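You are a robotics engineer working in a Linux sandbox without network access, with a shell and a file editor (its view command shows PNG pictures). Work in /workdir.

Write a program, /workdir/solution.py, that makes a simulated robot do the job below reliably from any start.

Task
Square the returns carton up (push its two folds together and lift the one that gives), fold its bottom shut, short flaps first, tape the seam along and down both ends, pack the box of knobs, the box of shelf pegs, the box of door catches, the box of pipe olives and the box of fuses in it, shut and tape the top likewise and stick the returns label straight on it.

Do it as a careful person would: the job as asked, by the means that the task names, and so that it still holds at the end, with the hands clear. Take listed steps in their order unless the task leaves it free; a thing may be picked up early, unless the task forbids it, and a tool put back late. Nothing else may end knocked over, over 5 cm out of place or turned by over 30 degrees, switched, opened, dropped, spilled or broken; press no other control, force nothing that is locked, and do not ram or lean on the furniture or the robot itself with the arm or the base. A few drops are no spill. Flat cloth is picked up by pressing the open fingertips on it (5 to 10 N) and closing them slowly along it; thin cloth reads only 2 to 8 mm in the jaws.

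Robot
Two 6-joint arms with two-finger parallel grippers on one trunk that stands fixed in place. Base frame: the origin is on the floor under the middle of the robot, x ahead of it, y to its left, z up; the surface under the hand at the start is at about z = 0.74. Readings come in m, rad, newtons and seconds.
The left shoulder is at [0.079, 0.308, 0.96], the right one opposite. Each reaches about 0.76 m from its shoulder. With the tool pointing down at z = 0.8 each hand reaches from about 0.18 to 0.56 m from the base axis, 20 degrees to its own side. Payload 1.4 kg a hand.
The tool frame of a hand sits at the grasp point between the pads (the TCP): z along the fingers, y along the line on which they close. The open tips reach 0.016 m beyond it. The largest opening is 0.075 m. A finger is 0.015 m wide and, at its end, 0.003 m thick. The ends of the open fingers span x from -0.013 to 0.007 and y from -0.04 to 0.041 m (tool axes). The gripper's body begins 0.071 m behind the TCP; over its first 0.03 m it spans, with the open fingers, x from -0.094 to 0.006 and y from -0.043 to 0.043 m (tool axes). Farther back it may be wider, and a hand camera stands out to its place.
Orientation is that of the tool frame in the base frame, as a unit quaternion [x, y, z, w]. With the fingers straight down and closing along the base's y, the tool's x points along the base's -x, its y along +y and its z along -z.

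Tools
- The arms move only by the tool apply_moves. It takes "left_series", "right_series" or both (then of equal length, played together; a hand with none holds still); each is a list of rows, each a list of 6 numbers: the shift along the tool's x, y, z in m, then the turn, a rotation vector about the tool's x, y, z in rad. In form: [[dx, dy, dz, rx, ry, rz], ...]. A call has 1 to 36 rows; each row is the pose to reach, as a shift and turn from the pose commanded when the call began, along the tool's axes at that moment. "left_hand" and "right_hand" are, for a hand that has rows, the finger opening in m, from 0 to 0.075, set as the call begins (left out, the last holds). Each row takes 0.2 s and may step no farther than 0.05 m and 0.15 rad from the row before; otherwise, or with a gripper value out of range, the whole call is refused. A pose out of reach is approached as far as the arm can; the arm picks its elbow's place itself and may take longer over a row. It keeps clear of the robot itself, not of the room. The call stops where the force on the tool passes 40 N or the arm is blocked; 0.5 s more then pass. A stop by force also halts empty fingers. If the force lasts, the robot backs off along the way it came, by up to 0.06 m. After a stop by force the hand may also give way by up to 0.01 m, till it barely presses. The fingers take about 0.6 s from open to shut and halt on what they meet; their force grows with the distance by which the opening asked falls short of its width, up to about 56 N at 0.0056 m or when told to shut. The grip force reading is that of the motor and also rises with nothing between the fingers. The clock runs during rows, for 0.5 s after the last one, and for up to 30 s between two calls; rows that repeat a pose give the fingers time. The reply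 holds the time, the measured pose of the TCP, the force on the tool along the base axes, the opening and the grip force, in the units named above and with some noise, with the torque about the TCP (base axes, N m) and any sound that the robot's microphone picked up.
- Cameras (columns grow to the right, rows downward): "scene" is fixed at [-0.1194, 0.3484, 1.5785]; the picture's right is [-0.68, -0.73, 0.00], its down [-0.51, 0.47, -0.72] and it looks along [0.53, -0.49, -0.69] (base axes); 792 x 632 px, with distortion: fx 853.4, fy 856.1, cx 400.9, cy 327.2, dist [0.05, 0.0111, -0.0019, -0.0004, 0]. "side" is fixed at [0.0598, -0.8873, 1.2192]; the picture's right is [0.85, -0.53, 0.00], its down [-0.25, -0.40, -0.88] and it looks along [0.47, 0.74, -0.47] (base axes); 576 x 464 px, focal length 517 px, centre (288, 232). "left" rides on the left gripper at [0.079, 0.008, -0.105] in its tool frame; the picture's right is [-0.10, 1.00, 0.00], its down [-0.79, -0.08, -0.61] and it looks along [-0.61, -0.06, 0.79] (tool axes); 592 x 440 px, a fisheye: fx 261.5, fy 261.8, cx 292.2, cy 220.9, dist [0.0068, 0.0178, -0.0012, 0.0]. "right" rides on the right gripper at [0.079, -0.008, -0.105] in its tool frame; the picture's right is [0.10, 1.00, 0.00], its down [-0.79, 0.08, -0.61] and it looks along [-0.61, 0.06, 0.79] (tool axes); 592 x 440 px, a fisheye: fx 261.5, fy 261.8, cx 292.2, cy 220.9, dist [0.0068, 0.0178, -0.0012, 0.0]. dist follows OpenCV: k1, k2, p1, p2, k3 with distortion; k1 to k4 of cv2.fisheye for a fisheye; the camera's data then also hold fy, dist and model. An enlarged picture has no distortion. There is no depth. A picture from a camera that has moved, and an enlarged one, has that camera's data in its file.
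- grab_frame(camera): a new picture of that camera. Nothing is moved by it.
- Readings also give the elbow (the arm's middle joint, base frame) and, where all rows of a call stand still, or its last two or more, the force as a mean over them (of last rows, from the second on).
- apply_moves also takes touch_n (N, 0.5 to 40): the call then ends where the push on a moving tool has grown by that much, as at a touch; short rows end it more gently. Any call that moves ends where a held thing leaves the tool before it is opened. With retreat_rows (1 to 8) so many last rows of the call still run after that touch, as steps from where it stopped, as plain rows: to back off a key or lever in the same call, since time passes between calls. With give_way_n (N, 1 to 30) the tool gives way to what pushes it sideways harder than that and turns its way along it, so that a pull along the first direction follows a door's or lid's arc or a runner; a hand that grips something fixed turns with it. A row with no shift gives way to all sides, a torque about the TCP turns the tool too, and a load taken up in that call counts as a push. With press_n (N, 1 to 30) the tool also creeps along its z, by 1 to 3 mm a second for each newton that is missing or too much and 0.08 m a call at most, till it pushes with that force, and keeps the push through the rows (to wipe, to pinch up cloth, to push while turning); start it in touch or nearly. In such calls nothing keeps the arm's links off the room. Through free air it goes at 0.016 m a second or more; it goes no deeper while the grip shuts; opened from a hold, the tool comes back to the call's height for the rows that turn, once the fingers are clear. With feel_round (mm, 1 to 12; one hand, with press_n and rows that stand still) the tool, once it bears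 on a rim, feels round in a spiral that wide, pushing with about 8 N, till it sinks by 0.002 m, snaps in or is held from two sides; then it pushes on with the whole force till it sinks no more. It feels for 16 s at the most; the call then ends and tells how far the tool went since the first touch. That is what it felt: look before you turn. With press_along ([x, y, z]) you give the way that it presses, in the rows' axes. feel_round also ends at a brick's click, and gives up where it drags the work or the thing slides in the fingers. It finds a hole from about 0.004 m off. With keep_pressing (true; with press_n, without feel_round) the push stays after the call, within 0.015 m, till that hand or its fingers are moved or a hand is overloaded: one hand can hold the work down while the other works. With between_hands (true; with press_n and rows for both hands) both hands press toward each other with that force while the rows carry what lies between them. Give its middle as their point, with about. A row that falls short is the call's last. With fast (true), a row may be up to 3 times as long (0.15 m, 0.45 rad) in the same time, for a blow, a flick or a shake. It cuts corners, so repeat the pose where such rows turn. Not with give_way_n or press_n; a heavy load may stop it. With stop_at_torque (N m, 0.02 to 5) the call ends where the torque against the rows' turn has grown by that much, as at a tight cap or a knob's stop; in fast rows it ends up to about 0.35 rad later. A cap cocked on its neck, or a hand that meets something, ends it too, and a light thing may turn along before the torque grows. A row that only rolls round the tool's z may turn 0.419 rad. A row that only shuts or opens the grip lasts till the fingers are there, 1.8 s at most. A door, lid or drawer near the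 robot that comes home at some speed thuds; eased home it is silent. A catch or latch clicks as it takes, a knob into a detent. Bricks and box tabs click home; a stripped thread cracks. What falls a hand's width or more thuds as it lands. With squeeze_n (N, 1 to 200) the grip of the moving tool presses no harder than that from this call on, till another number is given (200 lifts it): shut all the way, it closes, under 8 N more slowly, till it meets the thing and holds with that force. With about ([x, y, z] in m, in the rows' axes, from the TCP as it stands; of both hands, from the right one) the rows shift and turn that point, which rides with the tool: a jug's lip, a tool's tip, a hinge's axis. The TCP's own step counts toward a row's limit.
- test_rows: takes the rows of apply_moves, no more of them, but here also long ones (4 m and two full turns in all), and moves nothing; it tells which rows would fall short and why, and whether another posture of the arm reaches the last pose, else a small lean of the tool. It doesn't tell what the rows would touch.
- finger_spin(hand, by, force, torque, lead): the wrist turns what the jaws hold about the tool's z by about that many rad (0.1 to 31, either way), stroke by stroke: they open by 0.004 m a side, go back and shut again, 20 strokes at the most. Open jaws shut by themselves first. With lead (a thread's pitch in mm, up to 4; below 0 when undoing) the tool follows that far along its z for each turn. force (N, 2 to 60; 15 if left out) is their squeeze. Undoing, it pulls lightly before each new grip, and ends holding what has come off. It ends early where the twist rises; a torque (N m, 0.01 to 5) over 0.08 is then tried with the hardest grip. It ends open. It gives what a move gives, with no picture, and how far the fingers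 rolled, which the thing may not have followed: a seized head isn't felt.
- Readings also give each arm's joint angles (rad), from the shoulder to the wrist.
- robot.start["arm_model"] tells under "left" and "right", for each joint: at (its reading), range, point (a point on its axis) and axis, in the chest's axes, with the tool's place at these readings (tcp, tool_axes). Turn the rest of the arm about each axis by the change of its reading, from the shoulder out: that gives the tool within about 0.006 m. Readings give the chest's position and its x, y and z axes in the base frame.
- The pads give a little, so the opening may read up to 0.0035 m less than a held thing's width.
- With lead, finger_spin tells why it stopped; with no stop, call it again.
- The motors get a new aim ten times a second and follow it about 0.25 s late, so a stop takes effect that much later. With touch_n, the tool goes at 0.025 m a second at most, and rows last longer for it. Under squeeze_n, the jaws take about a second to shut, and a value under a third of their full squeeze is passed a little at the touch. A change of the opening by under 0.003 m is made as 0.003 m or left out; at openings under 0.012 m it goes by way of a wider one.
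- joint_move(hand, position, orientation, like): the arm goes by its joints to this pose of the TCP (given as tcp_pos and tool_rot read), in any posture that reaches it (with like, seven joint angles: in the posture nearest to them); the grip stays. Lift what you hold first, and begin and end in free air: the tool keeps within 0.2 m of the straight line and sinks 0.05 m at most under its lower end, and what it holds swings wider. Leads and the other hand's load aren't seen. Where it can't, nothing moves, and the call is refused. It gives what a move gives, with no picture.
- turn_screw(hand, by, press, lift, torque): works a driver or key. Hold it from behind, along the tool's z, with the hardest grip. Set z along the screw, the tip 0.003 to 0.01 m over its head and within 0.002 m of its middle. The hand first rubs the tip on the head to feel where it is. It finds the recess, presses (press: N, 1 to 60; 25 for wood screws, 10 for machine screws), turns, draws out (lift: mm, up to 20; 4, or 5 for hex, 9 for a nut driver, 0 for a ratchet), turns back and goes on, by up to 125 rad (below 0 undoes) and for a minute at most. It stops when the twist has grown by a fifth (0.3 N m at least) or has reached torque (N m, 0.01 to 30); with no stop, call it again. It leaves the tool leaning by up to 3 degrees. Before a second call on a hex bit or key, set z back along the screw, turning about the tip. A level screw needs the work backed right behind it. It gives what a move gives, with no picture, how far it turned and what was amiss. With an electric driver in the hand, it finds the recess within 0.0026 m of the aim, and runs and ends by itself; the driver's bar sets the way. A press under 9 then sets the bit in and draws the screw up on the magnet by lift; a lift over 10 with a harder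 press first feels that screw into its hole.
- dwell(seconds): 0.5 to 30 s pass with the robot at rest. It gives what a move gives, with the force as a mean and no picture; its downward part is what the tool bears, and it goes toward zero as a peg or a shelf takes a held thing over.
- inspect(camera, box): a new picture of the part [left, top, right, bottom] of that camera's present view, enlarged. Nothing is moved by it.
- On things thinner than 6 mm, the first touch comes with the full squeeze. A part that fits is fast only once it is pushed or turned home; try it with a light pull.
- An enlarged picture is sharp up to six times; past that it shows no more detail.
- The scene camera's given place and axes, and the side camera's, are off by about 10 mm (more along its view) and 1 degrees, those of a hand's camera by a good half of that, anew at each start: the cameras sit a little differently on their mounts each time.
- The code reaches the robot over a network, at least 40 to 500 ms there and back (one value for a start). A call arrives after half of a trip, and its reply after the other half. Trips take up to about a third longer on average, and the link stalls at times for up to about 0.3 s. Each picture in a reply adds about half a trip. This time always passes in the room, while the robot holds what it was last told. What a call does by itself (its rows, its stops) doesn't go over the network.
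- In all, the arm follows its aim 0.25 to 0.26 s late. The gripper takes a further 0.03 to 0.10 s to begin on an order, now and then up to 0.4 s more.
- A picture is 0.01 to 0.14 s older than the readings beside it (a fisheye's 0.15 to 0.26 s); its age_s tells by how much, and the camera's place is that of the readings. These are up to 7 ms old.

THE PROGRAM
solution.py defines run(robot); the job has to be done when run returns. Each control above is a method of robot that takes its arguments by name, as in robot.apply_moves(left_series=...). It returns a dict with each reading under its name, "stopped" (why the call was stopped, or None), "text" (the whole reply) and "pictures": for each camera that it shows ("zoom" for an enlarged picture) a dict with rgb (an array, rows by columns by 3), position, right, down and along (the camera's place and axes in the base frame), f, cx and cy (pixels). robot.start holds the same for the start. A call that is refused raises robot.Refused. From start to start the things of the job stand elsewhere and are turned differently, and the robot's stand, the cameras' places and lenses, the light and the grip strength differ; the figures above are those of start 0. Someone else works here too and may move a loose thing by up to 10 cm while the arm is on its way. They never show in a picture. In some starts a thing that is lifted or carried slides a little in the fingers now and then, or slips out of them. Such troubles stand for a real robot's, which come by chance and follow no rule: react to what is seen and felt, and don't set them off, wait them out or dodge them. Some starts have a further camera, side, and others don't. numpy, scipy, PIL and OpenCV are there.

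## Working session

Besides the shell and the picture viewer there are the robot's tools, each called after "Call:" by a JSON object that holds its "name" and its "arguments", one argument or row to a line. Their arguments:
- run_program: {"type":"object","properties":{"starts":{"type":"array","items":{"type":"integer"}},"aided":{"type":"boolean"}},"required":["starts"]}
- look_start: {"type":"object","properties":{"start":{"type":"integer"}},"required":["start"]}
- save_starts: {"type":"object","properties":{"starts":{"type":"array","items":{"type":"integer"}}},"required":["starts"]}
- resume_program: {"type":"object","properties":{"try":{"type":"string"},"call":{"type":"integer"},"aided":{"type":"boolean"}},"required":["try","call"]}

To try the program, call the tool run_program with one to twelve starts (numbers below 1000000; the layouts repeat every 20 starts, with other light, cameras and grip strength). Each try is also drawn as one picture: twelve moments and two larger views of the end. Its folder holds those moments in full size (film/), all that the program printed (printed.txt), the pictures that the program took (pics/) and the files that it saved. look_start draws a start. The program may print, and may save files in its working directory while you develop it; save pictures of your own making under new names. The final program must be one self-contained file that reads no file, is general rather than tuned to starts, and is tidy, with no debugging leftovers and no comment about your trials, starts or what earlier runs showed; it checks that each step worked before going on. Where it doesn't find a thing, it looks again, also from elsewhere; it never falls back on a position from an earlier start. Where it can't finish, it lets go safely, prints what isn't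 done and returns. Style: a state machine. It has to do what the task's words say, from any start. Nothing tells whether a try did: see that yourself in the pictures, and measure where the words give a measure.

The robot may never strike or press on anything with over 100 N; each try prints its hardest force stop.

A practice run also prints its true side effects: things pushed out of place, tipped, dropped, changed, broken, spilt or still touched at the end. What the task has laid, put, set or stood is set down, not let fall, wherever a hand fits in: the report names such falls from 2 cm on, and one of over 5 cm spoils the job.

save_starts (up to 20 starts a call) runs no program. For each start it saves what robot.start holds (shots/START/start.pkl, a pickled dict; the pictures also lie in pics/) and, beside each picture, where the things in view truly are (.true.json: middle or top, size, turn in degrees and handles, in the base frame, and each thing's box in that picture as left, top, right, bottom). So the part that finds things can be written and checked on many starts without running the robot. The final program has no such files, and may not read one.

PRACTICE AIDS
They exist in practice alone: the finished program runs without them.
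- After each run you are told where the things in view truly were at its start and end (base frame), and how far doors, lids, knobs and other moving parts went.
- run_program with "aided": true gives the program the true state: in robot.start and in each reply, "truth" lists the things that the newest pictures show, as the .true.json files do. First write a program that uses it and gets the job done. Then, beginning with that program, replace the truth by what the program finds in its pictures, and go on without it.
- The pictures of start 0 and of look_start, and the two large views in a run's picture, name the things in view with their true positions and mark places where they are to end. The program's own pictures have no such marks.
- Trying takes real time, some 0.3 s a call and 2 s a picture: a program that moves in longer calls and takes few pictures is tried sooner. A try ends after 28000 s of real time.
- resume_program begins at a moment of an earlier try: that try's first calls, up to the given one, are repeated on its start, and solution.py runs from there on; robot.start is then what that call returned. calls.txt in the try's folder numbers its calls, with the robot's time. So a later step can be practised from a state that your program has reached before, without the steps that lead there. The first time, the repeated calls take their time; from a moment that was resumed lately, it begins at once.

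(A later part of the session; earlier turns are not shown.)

```bash
cd /workdir && cat src/c_motion.py
```

```text
# ----------------------------------------------------------------------------
# Moving the arms.
# ----------------------------------------------------------------------------
ROW_TIME, ROW_SHIFT, ROW_TURN, ROWS = 0.2, 0.049, 0.148, 36
SIDE = {"left": 1, "right": -1}
PARKED = {hand: pose((0.27, 0.5 * side, 1.0), aimed(0.75 * side, 0.35)) for hand, side in SIDE.items()}


class Slipped(Trouble):
    """A held thing has left the fingers."""


class Path:
    """Poses for a tool, and how it is to push in each: with a force at a point of the tool, and a twist."""

    def __init__(self, poses, force=NOWHERE, point=TIP, twist=NOWHERE):
        self.poses = np.reshape(poses, (-1, 4, 4))
        force = np.broadcast_to(force, (len(self.poses), 3))
        self.wrench = np.hstack([force, twist + np.cross(along(self.poses, point), force)])


class Arm:
    """One arm: where it is, where it is meant to be, and what it holds."""

    def __init__(self, hand, reply):
        self.hand = hand
        self.linkage = AS_READ[hand]
        self.read(reply)
        self.rest()
        self.let_go()

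    def read(self, reply):
        R = Rotation.from_quat(reply[self.hand + "_tool_rot"]).as_matrix()
        self.reported = pose(reply[self.hand + "_tcp_pos"], R)
        self.joints = AS_READ[self.hand].inverse(self.reported)[0]
        self.angles = reply[self.hand + "_joint angles"]
        self.width = reply[self.hand + "_gripper_width"]

    def rest(self):
        """Takes the present posture for the one that is commanded."""
        self.meant = self.sent = self.joints
        self.wrench, self.trend, self.trim = np.zeros((3, 6))

    def take(self, weight, middle, balls=NO_BALLS):
        self.weight, self.middle, self.held = weight, middle, balls

    def let_go(self):
        self.take(0.0, NOWHERE)

    @property
    def now(self):
        return self.linkage.forward(self.joints)

    @property
    def goal(self):
        return self.linkage.forward(self.meant)

    def balls(self, Q=None, width=None):
        return self.linkage.balls(self.joints if Q is None else Q, self.width if width is None else width, self.held)

    def bearing(self, poses, wrench):
        """The postures for some poses, and those to command so that the soft joints hold them under load."""
        Q = self.linkage.inverse(poses)[0]
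        load = np.concatenate(np.broadcast_arrays(Z, np.cross(along(poses, self.middle), Z)), -1) * self.weight
        return Q, Q + self.linkage.torques(Q, wrench + load) / STIFFNESS

    def commands(self, poses, wrench):
        """The postures to command for a row of poses, each joint led by as much as friction holds it back."""
        Q, loaded = self.bearing(poses, wrench)
        trends = []
        for step in np.diff(np.vstack([self.meant, Q]), axis=0):
            self.trend = np.clip(self.trend + step / 0.006, -1, 1)
            trends.append(self.trend)
        self.meant, self.wrench = Q[-1], wrench[-1]
        return np.clip(loaded + FRICTION_LAG * trends + self.trim, JOINT_LOW, JOINT_HIGH)


class Motion:
    """Plans free ways for the two arms, and turns poses in the base frame into rows."""

    def __init__(self, robot):
        self.robot = robot
        self.arms = {hand: Arm(hand, robot.start) for hand in HANDS}
        self.room = dict(FIXTURES)
        self.heard = []

    def read(self, reply):
        for arm in self.arms.values():
            arm.read(reply)
        self.heard += [sound.strip() for sound in str(reply.get("heard") or "").split(",") if sound]
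        self.reply = reply  # DEV
        return reply

    def blocks(self, but=()):
        return [b for name, blocks in self.room.items() if name not in but for b in blocks]

    def rate(self, hand, poses, width=0.0, but=(), solid=(), held=NO_BALLS, wrench=None, **exempt):
        """How well an arm can take each row of poses: about its least gap, in m, or below zero."""
        arm = self.arms[hand]
        Q, spare = arm.linkage.inverse(poses)
        if wrench is not None:
            loaded = arm.bearing(poses, wrench)[1]
            spare = np.minimum(spare, 0.05 + np.minimum(loaded - JOINT_LOW, JOINT_HIGH - loaded).min(-1))
        spare = np.atleast_1d(spare.min(-1))
        score, reached = spare - 1, spare > 0.04
        if reached.any():
            balls = arm.linkage.balls(Q.reshape(-1, *Q.shape[-2:])[reached], width, held)
            gaps = gaps_of(balls, [*self.blocks(but), *solid], **exempt)
            score[reached] = np.minimum(gaps.min(-1), 0.08 * spare[reached])
        return score

    def move(self, paths, speed=0.1, turn=0.7, grip=None, hold=0, **options):
        """Takes each hand of paths through its poses, all in step, and sets the grips that are named."""
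        paths = {hand: path if isinstance(path, Path) else Path(path) for hand, path in paths.items()}
        count = max([len(path.poses) for path in paths.values()] + [1])
        ways, lengths = {}, np.zeros(count)
        for hand in {*paths, *(grip or ())}:
            arm = self.arms[hand]
            poses, wrench = arm.goal[None], arm.wrench[None]
            if hand in paths:
                poses, wrench = np.concatenate([poses, paths[hand].poses]), np.vstack([wrench, paths[hand].wrench])
            index = np.minimum(np.arange(count + 1), len(poses) - 1)
            ways[hand] = poses[index], wrench[index]
            told = arm.linkage.forward(arm.bearing(*ways[hand])[1])
            distance, angle = gap(told[:-1], told[1:])
            lengths = np.max([lengths, distance / (speed * ROW_TIME), angle / (turn * ROW_TIME)], 0)
        marks = np.concatenate([[0], np.cumsum(lengths + 1e-6)])
        stops = [0] + [marks[i + 1] for i in range(count) if i == count - 1 or lengths[i:i + 2].max() > 1]
        rows = np.concatenate([np.linspace(a, b, math.ceil(b - a) + 1)[1:] for a, b in zip(stops, stops[1:])])
        place = np.interp(np.pad(rows, (0, hold), "edge"), marks, np.arange(count + 1))
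        i = np.minimum(place.astype(int), count - 1)
        s = place - i
        self.send({hand: self.arms[hand].commands(between(poses[i], poses[i + 1], s),
                                                  wrench[i] + times(s, wrench[i + 1] - wrench[i]))
                   for hand, (poses, wrench) in ways.items()}, grip, **options)

    def send(self, postures, grip=None, **options):
        """Plays rows of postures, with more of them between those that lie too far apart."""
        postures = {hand: np.vstack([self.arms[hand].sent, Q]) for hand, Q in postures.items()}
        while True:
            poses = {hand: AS_READ[hand].forward(Q) for hand, Q in postures.items()}
            steps = [np.maximum(*np.divide(gap(T[:-1], T[1:]), [[ROW_SHIFT], [ROW_TURN]])) for T in poses.values()]
            long = np.flatnonzero(np.max(steps, 0) > 1)
            if not len(long):
                break
            postures = {hand: np.insert(Q, long + 1, (Q[long] + Q[long + 1]) / 2, 0) for hand, Q in postures.items()}
        call = {hand + "_hand": float(width) for hand, width in (grip or {}).items()}
        first = 0
        while first < len(steps[0]):
            rows = {hand: inv(T[first]) @ T[first + 1:first + 1 + ROWS] for hand, T in poses.items()}
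            wide = np.max([gap(S, pose())[1] for S in rows.values()], 0) > 2.6
            n = int(np.argmax(wide)) if wide.any() else len(wide)
            for hand, S in rows.items():
                call[hand + "_series"] = np.hstack([origin(S), rotvec(S[:, :3, :3])])[:n].round(6).tolist()
            reply = self.read(self.robot.apply_moves(**call, **options))
            first, call = first + n, {}
            for hand, Q in postures.items():
                self.arms[hand].sent = Q[first]
            self.trace(postures, first == len(steps[0]))  # DEV
            self.check(reply, postures)

    def check(self, reply, hands):
        """Raises Trouble if a call was cut short, with the commanded poses known again."""
        short = [key for key in reply if key.startswith(("left hand", "right hand"))]
        if not reply["stopped"] and not short:
            return
        for hand in hands:
            arm = self.arms[hand]
            arm.rest()
            if short or hand not in reply["stopped"]:
                self.anchor(arm)
        why = reply["stopped"] or short[0]
        raise (Slipped if "left the tool" in why else Trouble)(why.split(";")[0])

    def anchor(self, arm):
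        """Commands an arm to stay where it is."""
        turn = Rotation.from_matrix(arm.reported[:3, :3]).as_quat()
        try:
            self.read(self.robot.joint_move(hand=arm.hand, position=origin(arm.reported).tolist(),
                                            orientation=turn.tolist(), like=arm.angles))
        except self.robot.Refused:
            arm.rest()

    def grip(self, widths, hold=2, **options):
        self.move({}, grip=widths, hold=hold, **options)

    def settle(self, *hands, within=0.002):
        """Takes up what the joints' friction has left of the way to the poses that are meant."""
        for _ in range(2):
            postures = {}
            for arm in map(self.arms.get, hands):
                distance, angle = gap(arm.now, arm.goal)
                if max(distance, 0.1 * angle) > within:
                    left = np.clip(arm.meant - arm.joints, -0.06, 0.06)
                    trend = np.where(np.abs(left) > 0.002, np.sign(left), arm.trend)
                    arm.trim = arm.trim + np.where(trend * arm.trend > 0, left, 0)
                    arm.trend = trend
                    postures[arm.hand] = arm.commands(arm.goal[None], arm.wrench[None]).repeat(2, 0)
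            if postures:
                self.send(postures)

    def way(self, hand, T, width, other, margin):
        """Postures along a free way to a pose, with the other arm in the posture given, if any; or None."""
        arm, solid = self.arms[hand], self.blocks()
        partner = None if other is None else self.arms[OTHER[hand]].balls(other)
        goal = np.clip(arm.linkage.inverse(T)[0], JOINT_LOW, JOINT_HIGH)
        if gaps_of(arm.balls(goal, width), [], other=partner) < 0.002:
            return None

        def gaps(Q):
            out = dot(arm.linkage.chain(Q)[0][..., 4, :] - SHOULDER[hand], heading(Q[..., 0]))
            return np.minimum(out - 0.03, gaps_of(arm.balls(Q, width), solid, other=partner))

        return route(arm.meant, goal, gaps, margin)

    def ways(self, goals, widths, margin):
        """A free way for each hand, if they go one after the other; or None."""
        orders = [list(goals), list(goals)[::-1]][:len(goals)]
        for order, margin in [(order, m) for m in (margin, margin / 2, margin / 5) for order in orders]:
            ways, other = {}, self.arms[OTHER[order[0]]].joints
            for hand in order:
                ways[hand] = self.way(hand, goals[hand], widths[hand], other, margin)
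                if ways[hand] is None:
                    break
                other = ways[hand][-1]
            else:
                return ways
        for hand in goals: note("  no way", hand, origin(self.arms[hand].now).round(2), origin(goals[hand]).round(2), "other", origin(self.arms[OTHER[hand]].now).round(2), [(n, round(float(gaps_of(self.arms[hand].balls(Q, widths[hand]), b)), 3)) for Q in (self.arms[hand].meant, self.arms[hand].linkage.inverse(goals[hand])[0]) for n, b in self.room.items() if gaps_of(self.arms[hand].balls(Q, widths[hand]), b) < 0.01], [round(float(gaps_of(self.arms[hand].balls(Q, widths[hand]), [], other=self.arms[OTHER[hand]].balls())), 3) for Q in (self.arms[hand].meant, self.arms[hand].linkage.inverse(goals[hand])[0])])  # DEV
        return None

    def travel(self, goals, grip=None, margin=0.025, speed=0.23):
        """Goes to poses through free air, round whatever is in the way: both arms at once where they can."""
        grip = grip or {}
        widths = {hand: max(self.arms[hand].width, grip.get(hand, 0)) for hand in goals}
        ways = self.ways(goals, widths, margin)
        if ways is None and len(goals) == 2 and goals is not PARKED:
            self.travel(PARKED)
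            ways = self.ways(goals, widths, margin)
        if ways is None:
            raise Trouble("an arm finds no free way")
        turns = [{hand: Q} for hand, Q in ways.items()]
        if len(ways) == 2:
            count = max(map(len, ways.values()))
            both = {hand: ndimage.zoom(Q, (count / len(Q), 1), order=1, mode="nearest") for hand, Q in ways.items()}
            left, right = (self.arms[hand].balls(both[hand], widths[hand]) for hand in HANDS)
            if off_balls(*left, *right).min() > margin:
                turns = [both]
        for postures in turns:
            for hand in postures:
                self.arms[hand].trim = np.zeros(6)
            self.move({hand: self.arms[hand].linkage.forward(Q) for hand, Q in postures.items()}, speed, 0.68,
                      {hand: grip[hand] for hand in postures if hand in grip}, hold=1)

    def calls(self):  # DEV
        return getattr(self.robot, "_n", 1) - 1 + getattr(self, "base", 0)  # DEV

    def trace(self, hands, last):  # DEV
        reply = self.reply  # DEV
        s = f"[{self.calls()}] t={reply['time_s']:.1f}"  # DEV
        for h in sorted(hands):  # DEV
            arm = self.arms[h]  # DEV
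            e = (origin(arm.now) - origin(arm.goal)) * 1000 * last  # DEV
            a = deg(gap(arm.now, arm.goal)[1]) * last  # DEV
            s += f" {h[0]} p={(origin(arm.now) * 1000).round().astype(int).tolist()} e={e.round().astype(int).tolist()} a={a:.0f} F={np.round(reply[h + '_force']).astype(int).tolist()} w={arm.width * 1000:.0f}{'/%.0f' % reply[h + '_gripper_force'] if reply[h + '_gripper_force'] > 3 and arm.width > 0.0009 else ''}".replace(", ", ",")  # DEV
        s += "".join(f" | {k}: {v}" for k, v in reply.items() if v and not k.startswith(("left_", "right_", "chest", "text", "time_s", "pictures", "truth", "arm_model", "stops so", "stopped in")) and "joints allow" not in k)  # DEV
        note("   ", s[:300])  # DEV
```

```bash
cd /workdir && cat src/d_things.py src/e_sight.py
```

```text
# ----------------------------------------------------------------------------
# The things of the job. Colours are ranges of brightness, hue (degrees) and strength; see class View.
# ----------------------------------------------------------------------------
class Colour:
    def __init__(self, bright, hue, strength):
        self.bright, self.hue, self.strength = bright, hue, strength

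    def __call__(self, tones):
        """How well some tones fit, from 0 to 1."""
        def within(value, low, high, soft):
            return np.clip(np.minimum(value - low, high - value) / soft + 0.5, 0, 1)

        bright, red, yellow = np.moveaxis(tones, -1, 0)
        half = (self.hue[1] - self.hue[0]) / 2
        hue = wrap(deg(np.arctan2(yellow, red)) - self.hue[0] - half, 360)
        return (within(bright, *self.bright, 0.3) * within(hue, -half - 4, half + 4, 8)
                * within(np.hypot(red, yellow), *self.strength, 0.1))


class Thing:
    """Something made of blocks, with most of its colour round its heart. The parts named in round are drums."""
    round = ()
    heart = NOWHERE
    period = math.pi

    def __init__(self, T, size, colour):
        self.T, self.size, self.colour = T, np.asarray(size), colour

    def placed(self, T):
        thing = object.__new__(type(self))
        thing.__dict__.update(self.__dict__, T=T)
        return thing

    def moved(self, by):
        return self.placed(nudged(self.T, by))

    def blocks(self):
        return [block(self.T, *self.size)]

    def bounds(self):
        """Blocks to keep clear of; the first is the part that is gripped."""
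        return self.blocks()

    def seamless(self):
        """For each block, those of its faces (-x, +x, -y, +y, -z, +z) whose edges don't show."""
        return np.zeros((len(self.blocks()), 6), bool)

    def surface(self, tones):
        """How much some tones look like the thing."""
        return self.colour(tones)

    def likeness(self, inner, outer, part):
        """How much the tones on the two sides of a step in a picture look like those at the thing's edge."""
        return self.colour(inner) * (1 - self.colour(outer))


# The tape gun's frame: origin in the roller's middle, x from the handle to the roller, y toward the roll,
# z up when it lies on its side plate.
GUN_HEIGHT, ROLLER = 0.029, 0.012
GUN_MIDDLE, HANDLE, HUB = vec(-0.14, 0.045, 0), vec(-0.233, 0.0335, 0), vec(-0.106, 0.059, 0)
RED = Colour((3.2, 5.4), (20, 44), (0.7, 3))
TAPE = Colour((3.4, 5.4), (54, 74), (0.78, 3))


class Gun(Thing):
    round = (1, 2)
    heart = HUB
    period = 2 * math.pi
    weight, middle, squeeze = 4.0, GUN_MIDDLE, 200

    def __init__(self):
        super().__init__(pose((0, 0, TABLE + GUN_HEIGHT)), (0.31, 0.02, 0.058), RED)

    def blocks(self):
        return [block(self.T @ pose(HANDLE), 0.124, 0.019, 0.028),
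                block(self.T @ pose(HUB), 0.073, 0.073, 0.05), block(self.T @ pose(HUB), 0.1075, 0.1075, 0.048)]

    def bounds(self):
        return [block(self.T @ pose(HANDLE), 0.124, 0.02, 0.03), block(self.T @ pose((-0.072, 0.05, 0)), 0.168, 0.124, 0.058)]

    def balls(self):
        return np.array([(0, 0, z, 0.013) for z in (-0.016, 0.016)] + [(-0.035, 0.015, 0, 0.026)]
                        + [(*(HUB + 0.027 * heading(a)), 0.031) for a in np.arange(6) * math.pi / 3]
                        + [(x, HANDLE[1], 0, 0.018) for x in (-0.18, -0.215, -0.25, -0.282)])

    def likeness(self, inner, outer, part):
        return np.where(part == 2, TAPE(inner), RED(inner) * (1 - RED(outer)))


class HeldGun(Gun):
    """The gun in the fingers. It is moved along its own axes, and turned about the grip."""

    def __init__(self, tool, grip):
        super().__init__()
        self.T, self.pivot = tool @ inv(grip), pose(origin(grip))

    def moved(self, by):
        return self.placed(self.T @ nudged(self.pivot, by) @ inv(self.pivot))


# The carton's frame: origin in the middle between its walls, x along the long walls, z along the tube.
# Sides 0 to 3 face +x, +y, -x and -y. Ends are 1 (toward +z) and -1. A flap's angle is 0 when it
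# stands straight and a right angle when it is shut.
LENGTH, WIDTH, BOARD = 0.24, 0.17, 0.0036
HINGE = (0.047, 0.0505)
FLAP, SLIT = 0.0862, 0.003
SHORT, LONG = (0, 2), (1, 3)
SHUT, FLAT = math.pi / 2, rad(2)
LID = HINGE[1] + BOARD / 2
CARTON_WEIGHT = 1.1
KRAFT = Colour((3.0, 5.5), (50, 74), (0.3, 1.0))


class Carton(Thing):
    def __init__(self, T, corner=SHUT, flaps=None):
        super().__init__(T, (LENGTH, WIDTH, 2 * LID), KRAFT)
        self.corner = corner
        self.flaps = flaps or {(end, side): 0.0 for end in (1, -1) for side in range(4)}

    def folded(self, sides, angle):
        return Carton(self.T, self.corner, {**self.flaps, **{(1, side): angle for side in sides}})

    def moved(self, by):
        """The carton shifted and turned by six numbers, then sheared by one and its flaps folded by eight."""
        flaps = {key: angle + more for (key, angle), more in zip(self.flaps.items(), by[7:])}
        return Carton(nudged(self.T, by), self.corner + by[6], flaps)

    def upended(self):
        """The same carton, counted from its other end."""
        flaps = {(end, side): self.flaps[-end, -side % 4] for end, side in self.flaps}
        return Carton(self.T @ np.diag([1.0, -1, -1, 1]), math.pi - self.corner, flaps)

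    def wall(self, side):
        """A wall's pose: origin in its middle, x along it, y inward, z along the tube."""
        c, s = math.cos(self.corner), math.sin(self.corner)
        ax, ay, mx, my = ((c, s, LENGTH, 0), (-1, 0, c * WIDTH, s * WIDTH))[side % 2]
        k = 1 if side < 2 else -1
        return self.T @ [[k * ax, -k * ay, 0, k * (mx + ay * BOARD) / 2], [k * ay, k * ax, 0, k * (my - ax * BOARD) / 2],
                         [0, 0, 1, 0], [0, 0, 0, 1]]

    def hinge(self, side, end=1):
        return self.wall(side) @ [[end, 0, 0, 0], [0, 1, 0, 0], [0, 0, end, end * HINGE[side % 2]], [0, 0, 0, 1]]

    def flap(self, side, angle):
        """A flap's pose: origin in the middle of its hinge, x along that, y out of its inner face, z to its edge."""
        return self.hinge(side) @ pose(R=rot(-X, angle))

    def blocks(self):
        """Each side's wall and its two flaps."""
        out = []
        for side in range(4):
            span = (WIDTH, LENGTH)[side % 2]
            out.append((self.wall(side), np.array([span / 2, BOARD / 2, HINGE[side % 2]])))
            for end in (1, -1):
                c, s = math.cos(self.flaps[end, side]), math.sin(self.flaps[end, side])
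                T = self.hinge(side, end) @ [[1, 0, 0, 0], [0, c, s, s * FLAP / 2], [0, -s, c, c * FLAP / 2], [0, 0, 0, 1]]
                out.append((T, np.array([span / 2 - SLIT, BOARD / 2, FLAP / 2])))
        return out

    def seamless(self):
        out = np.zeros((12, 6), bool)
        out[::3, 4:] = True
        for side in range(4):
            bend = self.corner if side % 2 == 0 else math.pi - self.corner
            out[3 * side, :2] = bend < 0.4, math.pi - bend < 0.4
            for i, end in ((1, 1), (2, -1)):
                out[3 * side + i, 4] = abs(self.flaps[end, side]) < 0.4
        return out

    def likeness(self, inner, outer, part):
        return 0.1 + 0.9 * KRAFT(inner)

    def grounded(self):
        """The carton raised or lowered till it rests on the table."""
        return self.placed(raised(self.T, TABLE - corners(self.blocks())[:, 2].min()))


def flat_carton(x, y, yaw):
    return Carton(lying(x, y, 0, yaw) @ pose(R=rot(X, SHUT)), FLAT).grounded()


BOXES = {"knobs": ((0.085, 0.045, 0.036), Colour((3, 5.4), (-75, -20), (0.22, 3))),
         "shelf pegs": ((0.07, 0.045, 0.03), Colour((3, 5.4), (120, 190), (0.24, 3))),
         "door catches": ((0.09, 0.04, 0.034), Colour((3.3, 5.4), (46, 64), (0.9, 3))),
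         "pipe olives": ((0.06, 0.042, 0.032), Colour((3, 5.4), (220, 255), (0.3, 3))),
         "fuses": ((0.065, 0.04, 0.028), Colour((3.3, 5.4), (75, 92), (0.9, 3)))}
PRINT = Colour((3.9, 6), (-200, 200), (-1, 0.27))
WHITE = Colour((4.7, 6), (-200, 200), (-1, 0.25))
WOOD = Colour((4.2, 5.6), (54, 80), (0.28, 0.85))


class Box(Thing):
    """One of the small boxes: coloured, with white print."""
    weight, middle, squeeze = 1.0, NOWHERE, 15

    def __init__(self, name):
        size, colour = BOXES[name]
        super().__init__(pose((0, 0, TABLE + size[2] / 2)), size, colour)
        self.faded = Colour(colour.bright, colour.hue, (0.8 * colour.strength[0], 3))

    def balls(self):
        return np.array([(k * (self.size[0] / 2 - 0.017), 0, 0, 0.024) for k in (-1, 0, 1)])

    def surface(self, tones):
        return np.maximum(self.colour(tones), 0.6 * PRINT(tones))

    def likeness(self, inner, outer, part):
        return np.maximum(self.faded(inner), 0.7 * PRINT(inner)) * (1 - self.colour(outer)) * (1 - 0.7 * PRINT(outer))


class Label(Thing):
    """The label on its feeder. Its x runs from the end that stands out to the end that sticks."""

    def __init__(self):
        super().__init__(pose((0, 0, TABLE + 0.075)), (0.114, 0.076, 0.0004), WHITE)

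    def bounds(self):
        return [self.blocks()[0], block(self.T @ pose((0.026, 0, -0.038)), 0.106, 0.12, 0.074)]


# ----------------------------------------------------------------------------
# Pictures, and the outlines of things in them.
# ----------------------------------------------------------------------------
TONES = np.array([[1 / 3, 1, 0.5], [1 / 3, -1, 0.5], [1 / 3, 0, -1]], np.float32)
EDGES = [(a, b, sa, sb) for a, b in ((0, 1), (1, 2), (0, 2)) for sa in (-1, 1) for sb in (-1, 1)]


class View:
    """A picture and its camera. Its tones are brightness, redness and yellowness, as logarithms; the last two
    give a colour's hue and strength."""

    def __init__(self, picture, camera):
        self.camera = camera
        R = np.column_stack([picture[key] for key in ("right", "down", "along")])
        self.T = self.given = pose(picture["position"], Rotation.from_matrix(R).as_matrix())
        self.f = vec(picture["f"], picture.get("fy", picture["f"]))
        self.centre = vec(picture["cx"], picture["cy"])
        self.fisheye = picture.get("model") == "fisheye"
        self.dist = np.array(picture.get("dist", np.zeros(5)), float)
        self.size = vec(*picture["rgb"].shape[1::-1])
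        self.tone = np.log(cv2.GaussianBlur(picture["rgb"].astype(np.float32), (0, 0), 0.7) + 8) @ TONES
        self.screen = NO_BALLS
        self.rgb = picture["rgb"]  # DEV

    def project(self, P):
        x, y, z = np.moveaxis((P - origin(self.T)) @ self.T[:3, :3], -1, 0)
        k = self.dist
        if self.fisheye:
            r = np.hypot(x, y) + 1e-12
            t = np.arctan2(r, z)
            s = t * (1 + t * t * (k[0] + t * t * (k[1] + t * t * (k[2] + t * t * k[3])))) / r
            a, b = x * s, y * s
        else:
            a, b = x / np.maximum(z, 1e-3), y / np.maximum(z, 1e-3)
            r2 = np.minimum(a * a + b * b, 1.5)
            s = 1 + r2 * (k[0] + r2 * (k[1] + r2 * k[4]))
            a, b = a * s + 2 * k[2] * a * b + k[3] * (r2 + 2 * a * a), b * s + k[2] * (r2 + 2 * b * b) + 2 * k[3] * a * b
        return np.stack([a, b], -1) * self.f + self.centre

    def inside(self, uv, margin=3):
        ok = (uv > margin).all(-1) & (uv < self.size - 1 - margin).all(-1)
        if self.fisheye:
            ok &= norm(uv - self.centre) < self.size[0] / 2 - 8 - margin
        return ok

    def read(self, uv):
        """The tones at some places."""
        flat = np.ascontiguousarray(uv.reshape(-1, 2), np.float32)
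        rows = np.resize(flat, (len(flat) // 1000 + 1, 1000, 2))
        out = cv2.remap(self.tone, rows, None, cv2.INTER_LINEAR, borderMode=cv2.BORDER_REPLICATE)
        return out.reshape(-1, 3)[:len(flat)].reshape(*uv.shape[:-1], 3)

    def hidden(self, P, blocks=(), slack=0.003):
        """Which points lie behind the robot or behind one of some blocks."""
        eye = origin(self.T)
        far = norm(P - eye)
        rays = (P - eye) / far[:, None]
        to = self.screen[:, :3] - eye
        ahead = rays @ to.T
        out = ((ahead > 0) & (ahead < far[:, None]) & (dot(to, to) - ahead ** 2 < self.screen[:, 3] ** 2)).any(1)
        for T, half in blocks:
            start, way = (eye - origin(T)) @ T[:3, :3], rays @ T[:3, :3] + 1e-12
            a, b = (-half - start) / way, (half - start) / way
            enter, leave = np.minimum(a, b).max(1), np.maximum(a, b).min(1)
            out |= (enter + 2e-4 < leave) & (enter > 0) & (enter < far - slack)
        return out

    def sample(self, P, blocks=()):
        """The tones at some points, and which of those are in sight."""
        uv = self.project(P)
        return self.read(uv), self.inside(uv) & ~self.hidden(P.reshape(-1, 3), blocks).reshape(P.shape[:-1])

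    def ridges(self, reach):
        """For eight directions, how much more of an edge lies within some pixels of each place than is usual there."""
        smooth = cv2.GaussianBlur(self.tone, (0, 0), 1.0)
        gx, gy = (cv2.Sobel(smooth, cv2.CV_32F, k, 1 - k) / 8 for k in (1, 0))
        xx, xy, yy = (cv2.GaussianBlur(dot(a, b), (0, 0), 1.5) for a, b in ((gx, gx), (gx, gy), (gy, gy)))
        out = []
        for angle in np.arange(8) * math.pi / 4:
            across = np.maximum(0, (xx - yy) * math.cos(angle) + 2 * xy * math.sin(angle) - 0.6 * (xx + yy))
            near = cv2.dilate(across / (0.4 * (xx + yy) + 1e-4), np.ones((2 * reach + 1,) * 2))
            out.append(near - cv2.blur(near, (8 * reach + 1,) * 2))
        return np.array(out)


def rim(half, eye, step):
    """Points of a drum's rim on the end that faces an eye, with the ways along the rim and into the drum."""
    out = heading(np.linspace(0, 2 * math.pi, max(12, int(6.3 * half[0] / step)), endpoint=False))
    return out * half[0] + Z * half[2] * np.sign(eye[2]), np.cross(Z, out), -out


def contour(half, eye, step, seamless):
    """Points of a block's outline as an eye sees it, with the ways along the outline and into the block."""
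    found = []
    for a, b, sa, sb in EDGES:
        c = 3 - a - b
        n = int(2 * half[c] / step + 0.3)
        if (sa * eye[a] > half[a]) != (sb * eye[b] > half[b]) and half[c] > 0.004 \
                and not seamless[2 * a + (sa > 0)] and not seamless[2 * b + (sb > 0)]:
            edge = np.zeros((3, n, 3))
            edge[0, :, a], edge[0, :, b], edge[1, :, c] = sa * half[a], sb * half[b], 1
            edge[2] = -edge[0] / math.hypot(half[a], half[b])
            edge[0, :, c] = ((np.arange(n) + 0.5) * 2 / max(n, 1) - 1) * half[c]
            found.append(edge)
    return np.concatenate(found + [np.zeros((3, 0, 3))], 1)


class Outline:
    """Points on the edges of a thing that a camera sees, with the normals that point off the thing."""

    def __init__(self, view, thing, others=(), spacing=9):
        blocks, seamless, found = thing.blocks(), thing.seamless(), []
        for i, (T, half) in enumerate(blocks):
            eye = (origin(view.T) - origin(T)) @ T[:3, :3]
            step = min(max(0.004, spacing * norm(eye) / min(view.f[0], 1000)), half.max() / 3)
            found.append(rim(half, eye, step) if i in thing.round else contour(half, eye, step, seamless[i]))
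        part = np.concatenate([np.full(len(edges[0]), i) for i, edges in enumerate(found)])
        local, ahead, inward = (np.concatenate(v) for v in zip(*found))
        T = np.array([T for T, _ in blocks])[part]
        P = at(T, local)
        uv = view.project(P)
        normal = unit(view.project(P + 1e-3 * along(T, ahead)) - uv)[:, ::-1] * (1, -1)
        normal = times(-np.sign(dot(view.project(P + 1e-3 * along(T, inward)) - uv, normal) + 1e-12), normal)
        solid = [b for i, b in enumerate(blocks) if i not in thing.round]
        keep = view.inside(uv) & ~view.hidden(P, [*solid, *others])
        self.view, self.thing = view, thing
        self.part, self.local, self.P, self.uv, self.normal = (v[keep] for v in (part, local, P, uv, normal))
        self.scale = view.f[0] / norm(self.P - origin(view.T))
        self.blur = np.hypot(0.6, 0.0008 * self.scale)

    def slopes(self, changes):
        """How many pixels each point moves off the thing as the camera is nudged, and as the thing's parts change."""
        g = columns(*(dot(self.view.project(self.P + 1e-5 * e) - self.uv, self.normal) / 1e-5 for e in (X, Y, Z)))
        camera = -np.hstack([g, np.cross(self.P - origin(self.view.T), g)])
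        return camera, dot(at(changes[:, self.part], self.local), g).T

    def steps(self, reach):
        """For each point, the likeliest steps in the picture across its edge: how far off they lie and their weights."""
        pitch = np.maximum(0.7, 0.0005 * self.scale)
        n = int(np.clip(np.max(reach / pitch, initial=0), 6, 90)) + 6
        across = np.arange(-n, n + 1) * pitch[:, None]
        line = self.uv[:, None] + across[..., None] * self.normal[:, None]
        tangent = self.normal[:, ::-1] * (1, -1) * pitch[:, None]
        tones = np.mean([self.view.read(line + k * tangent[:, None]) for k in (-5, -2.5, 0, 2.5, 5)], 0)
        slope = norm(ndimage.gaussian_filter1d(tones, 1.1, axis=1, order=1) * (1, 1.5, 1.5))
        low, mid, high = slope[:, 5:-7], slope[:, 6:-6], slope[:, 7:-5]
        place = across[:, 6:-6] + pitch[:, None] * np.clip((high - low) / (2 * (2 * mid - low - high) + 1e-9), -0.5, 0.5)
        beside = ndimage.uniform_filter1d(tones, 3, axis=1)
        weight = (mid > low) & (mid >= high) & self.view.inside(line[:, 6:-6])
        weight = weight * mid ** 2 / (mid ** 2 + 0.014 ** 2)
        weight = weight * self.thing.likeness(beside[:, 2:-10], beside[:, 10:-2], self.part[:, None])
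        best = np.argsort(-weight, axis=1)[:, :6]
        return np.take_along_axis(place, best, 1), np.take_along_axis(weight, best, 1)

    def met(self, slack=1.0):
        """How well each point lies on a step in the picture."""
        place, weight = self.steps(3 * slack * self.blur)
        return (weight * np.exp(-0.5 * (place / (1.3 * slack * self.blur[:, None])) ** 2)).max(1)


def evidence(met):
    """How much some points of an outline speak for it (above zero) or against it."""
    return float(np.log((met + 0.1) / 0.35).sum())


def consensus(J, place, weight, blur, mean, cov, starts):
    """The change that brings most points of an outline onto steps in the pictures, from several first guesses.
    Also gives what the pictures tell of that change, as an information matrix."""
    values, vectors = np.linalg.eigh(cov)
    root = (vectors * np.sqrt(np.maximum(values, 0)))[:, values > 1e-12]
    A, base = J @ root, J @ mean
    n = root.shape[1]
    z = np.random.default_rng(0).normal(size=(starts, n)) * np.linspace(0.3, 1.5, starts)[:, None]
    z[0] = np.linalg.lstsq(root, -mean, rcond=None)[0]
    spread = norm(A) * (0.5 if starts > 1 else 0)
    pairs = (A[:, :, None] * A[:, None, :]).reshape(len(A), n * n)
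    for width in (1, 0.7, 0.5, 0.35, 0.25, 0.17, 0.1, 0.05, 0, 0, 0, 0):
        sigma = np.hypot(1.3 * blur, width * spread)
        off = (place - (z @ A.T + base)[..., None]) / sigma[:, None]
        met = weight * np.exp(-0.5 * np.minimum(off * off, 50))
        share = met / (met.sum(2, keepdims=True) + 0.08)
        trust = 0.25 * share.sum(2) / sigma ** 2
        aim = dot(share, place) / (share.sum(2) + 1e-9) - base
        z = np.linalg.solve((trust @ pairs).reshape(-1, n, n) + np.eye(n), ((trust * aim) @ A)[..., None])[..., 0]
        if width == 0.17 and starts > 24:
            z = z[np.argsort(0.5 * dot(z, z) - 0.25 * np.log(1 + met.max(2) / 0.08).sum(1))[:starts // 2]]
    k = int(np.argmax(0.25 * np.log(1 + met.max(2) / 0.08).sum(1) - 0.5 * dot(z, z)))
    return mean + root @ z[k], (J.T * trust[k]) @ J


class Fit:
    """A thing fitted to its outlines in some views. The covariance is that of six nudges for each view's camera
    and then of the thing's own changes."""

    def __init__(self, views, thing, cov, others=(), starts=(40, 8, 1), first=None):
        cameras, n = [view.T for view in views], 6 * len(views)
        self.change = np.zeros(len(cov)) if first is None else np.concatenate([np.zeros(n), first])
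        for count, share in zip(starts + (0,), (1, 0.4, 0.1, 0)[-len(starts) - 1:]):
            self.thing = thing.moved(self.change[n:])
            for i, view in enumerate(views):
                view.T = nudged(cameras[i], self.change[6 * i:])
            outlines = [Outline(view, self.thing, others) for view in views]
            if not count:
                break
            parts = np.array([[T for T, _ in thing.moved(self.change[n:] + 1e-5 * e).blocks()]
                              for e in np.eye(len(cov) - n + 1, len(cov) - n)])
            rows = []
            for i, outline in enumerate(outlines):
                J = np.zeros((len(outline.uv), len(cov)))
                J[:, 6 * i:6 * i + 6], J[:, n:] = outline.slopes((parts[:-1] - parts[-1]) / 1e-5)
                rows.append((J, *outline.steps(3 * share * np.sqrt(dot(J @ cov, J))), outline.blur))
            step, self.information = consensus(*map(np.concatenate, zip(*rows)), -self.change, cov, count)
            self.change = self.change + step
        self.met = [outline.met() for outline in outlines]
        self.part = np.concatenate([outline.part for outline in outlines])
        self.count = len(self.part)
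        self.share = float((np.concatenate(self.met) > 0.3).sum() / max(self.count, 1))
        self.evidence = evidence(np.concatenate(self.met))
        self.cameras = [view.T for view in views]  # DEV
        for view, T in zip(views, cameras):
            view.T = T


def search(views, thing, reach, turns, count=5):
    """The likeliest few places for a thing within some reach of where it is, turned about the vertical."""
    line = np.arange(-reach, reach + 1e-6, 0.01)
    shifts = np.hstack([*choices(line, line), np.zeros((len(line) ** 2, 1))])
    score = np.zeros((len(turns), len(shifts)))
    for view in views:
        ridges = view.ridges(int(np.clip(0.008 * view.f[0] / norm(origin(view.T) - origin(thing.T)), 3, 12)))
        screen, view.screen = view.screen, NO_BALLS
        for k, turn in enumerate(turns):
            outline = Outline(view, thing.placed(nudged(thing.T, vec(0, 0, 0, 0, 0, turn))), spacing=24)
            uv = view.project(outline.P + shifts[:, None])
            way = np.round(yaw_of(outline.normal) * 8 / math.pi).astype(int) % 8
            u, v = np.moveaxis(np.clip(uv, 0, view.size - 1).astype(int), -1, 0)
            score[k] += (ridges[way, v, u] * view.inside(uv)).sum(1)
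        view.screen = screen
    cube = score.reshape(len(turns), len(line), len(line))
    peaks = np.flatnonzero(cube == ndimage.maximum_filter(cube, 3))
    best = zip(*np.unravel_index(peaks[np.argsort(-score.flat[peaks])[:count]], score.shape))
    return [thing.placed(nudged(thing.T, np.append(shifts[i], (0, 0, turns[k])))) for k, i in best]
```

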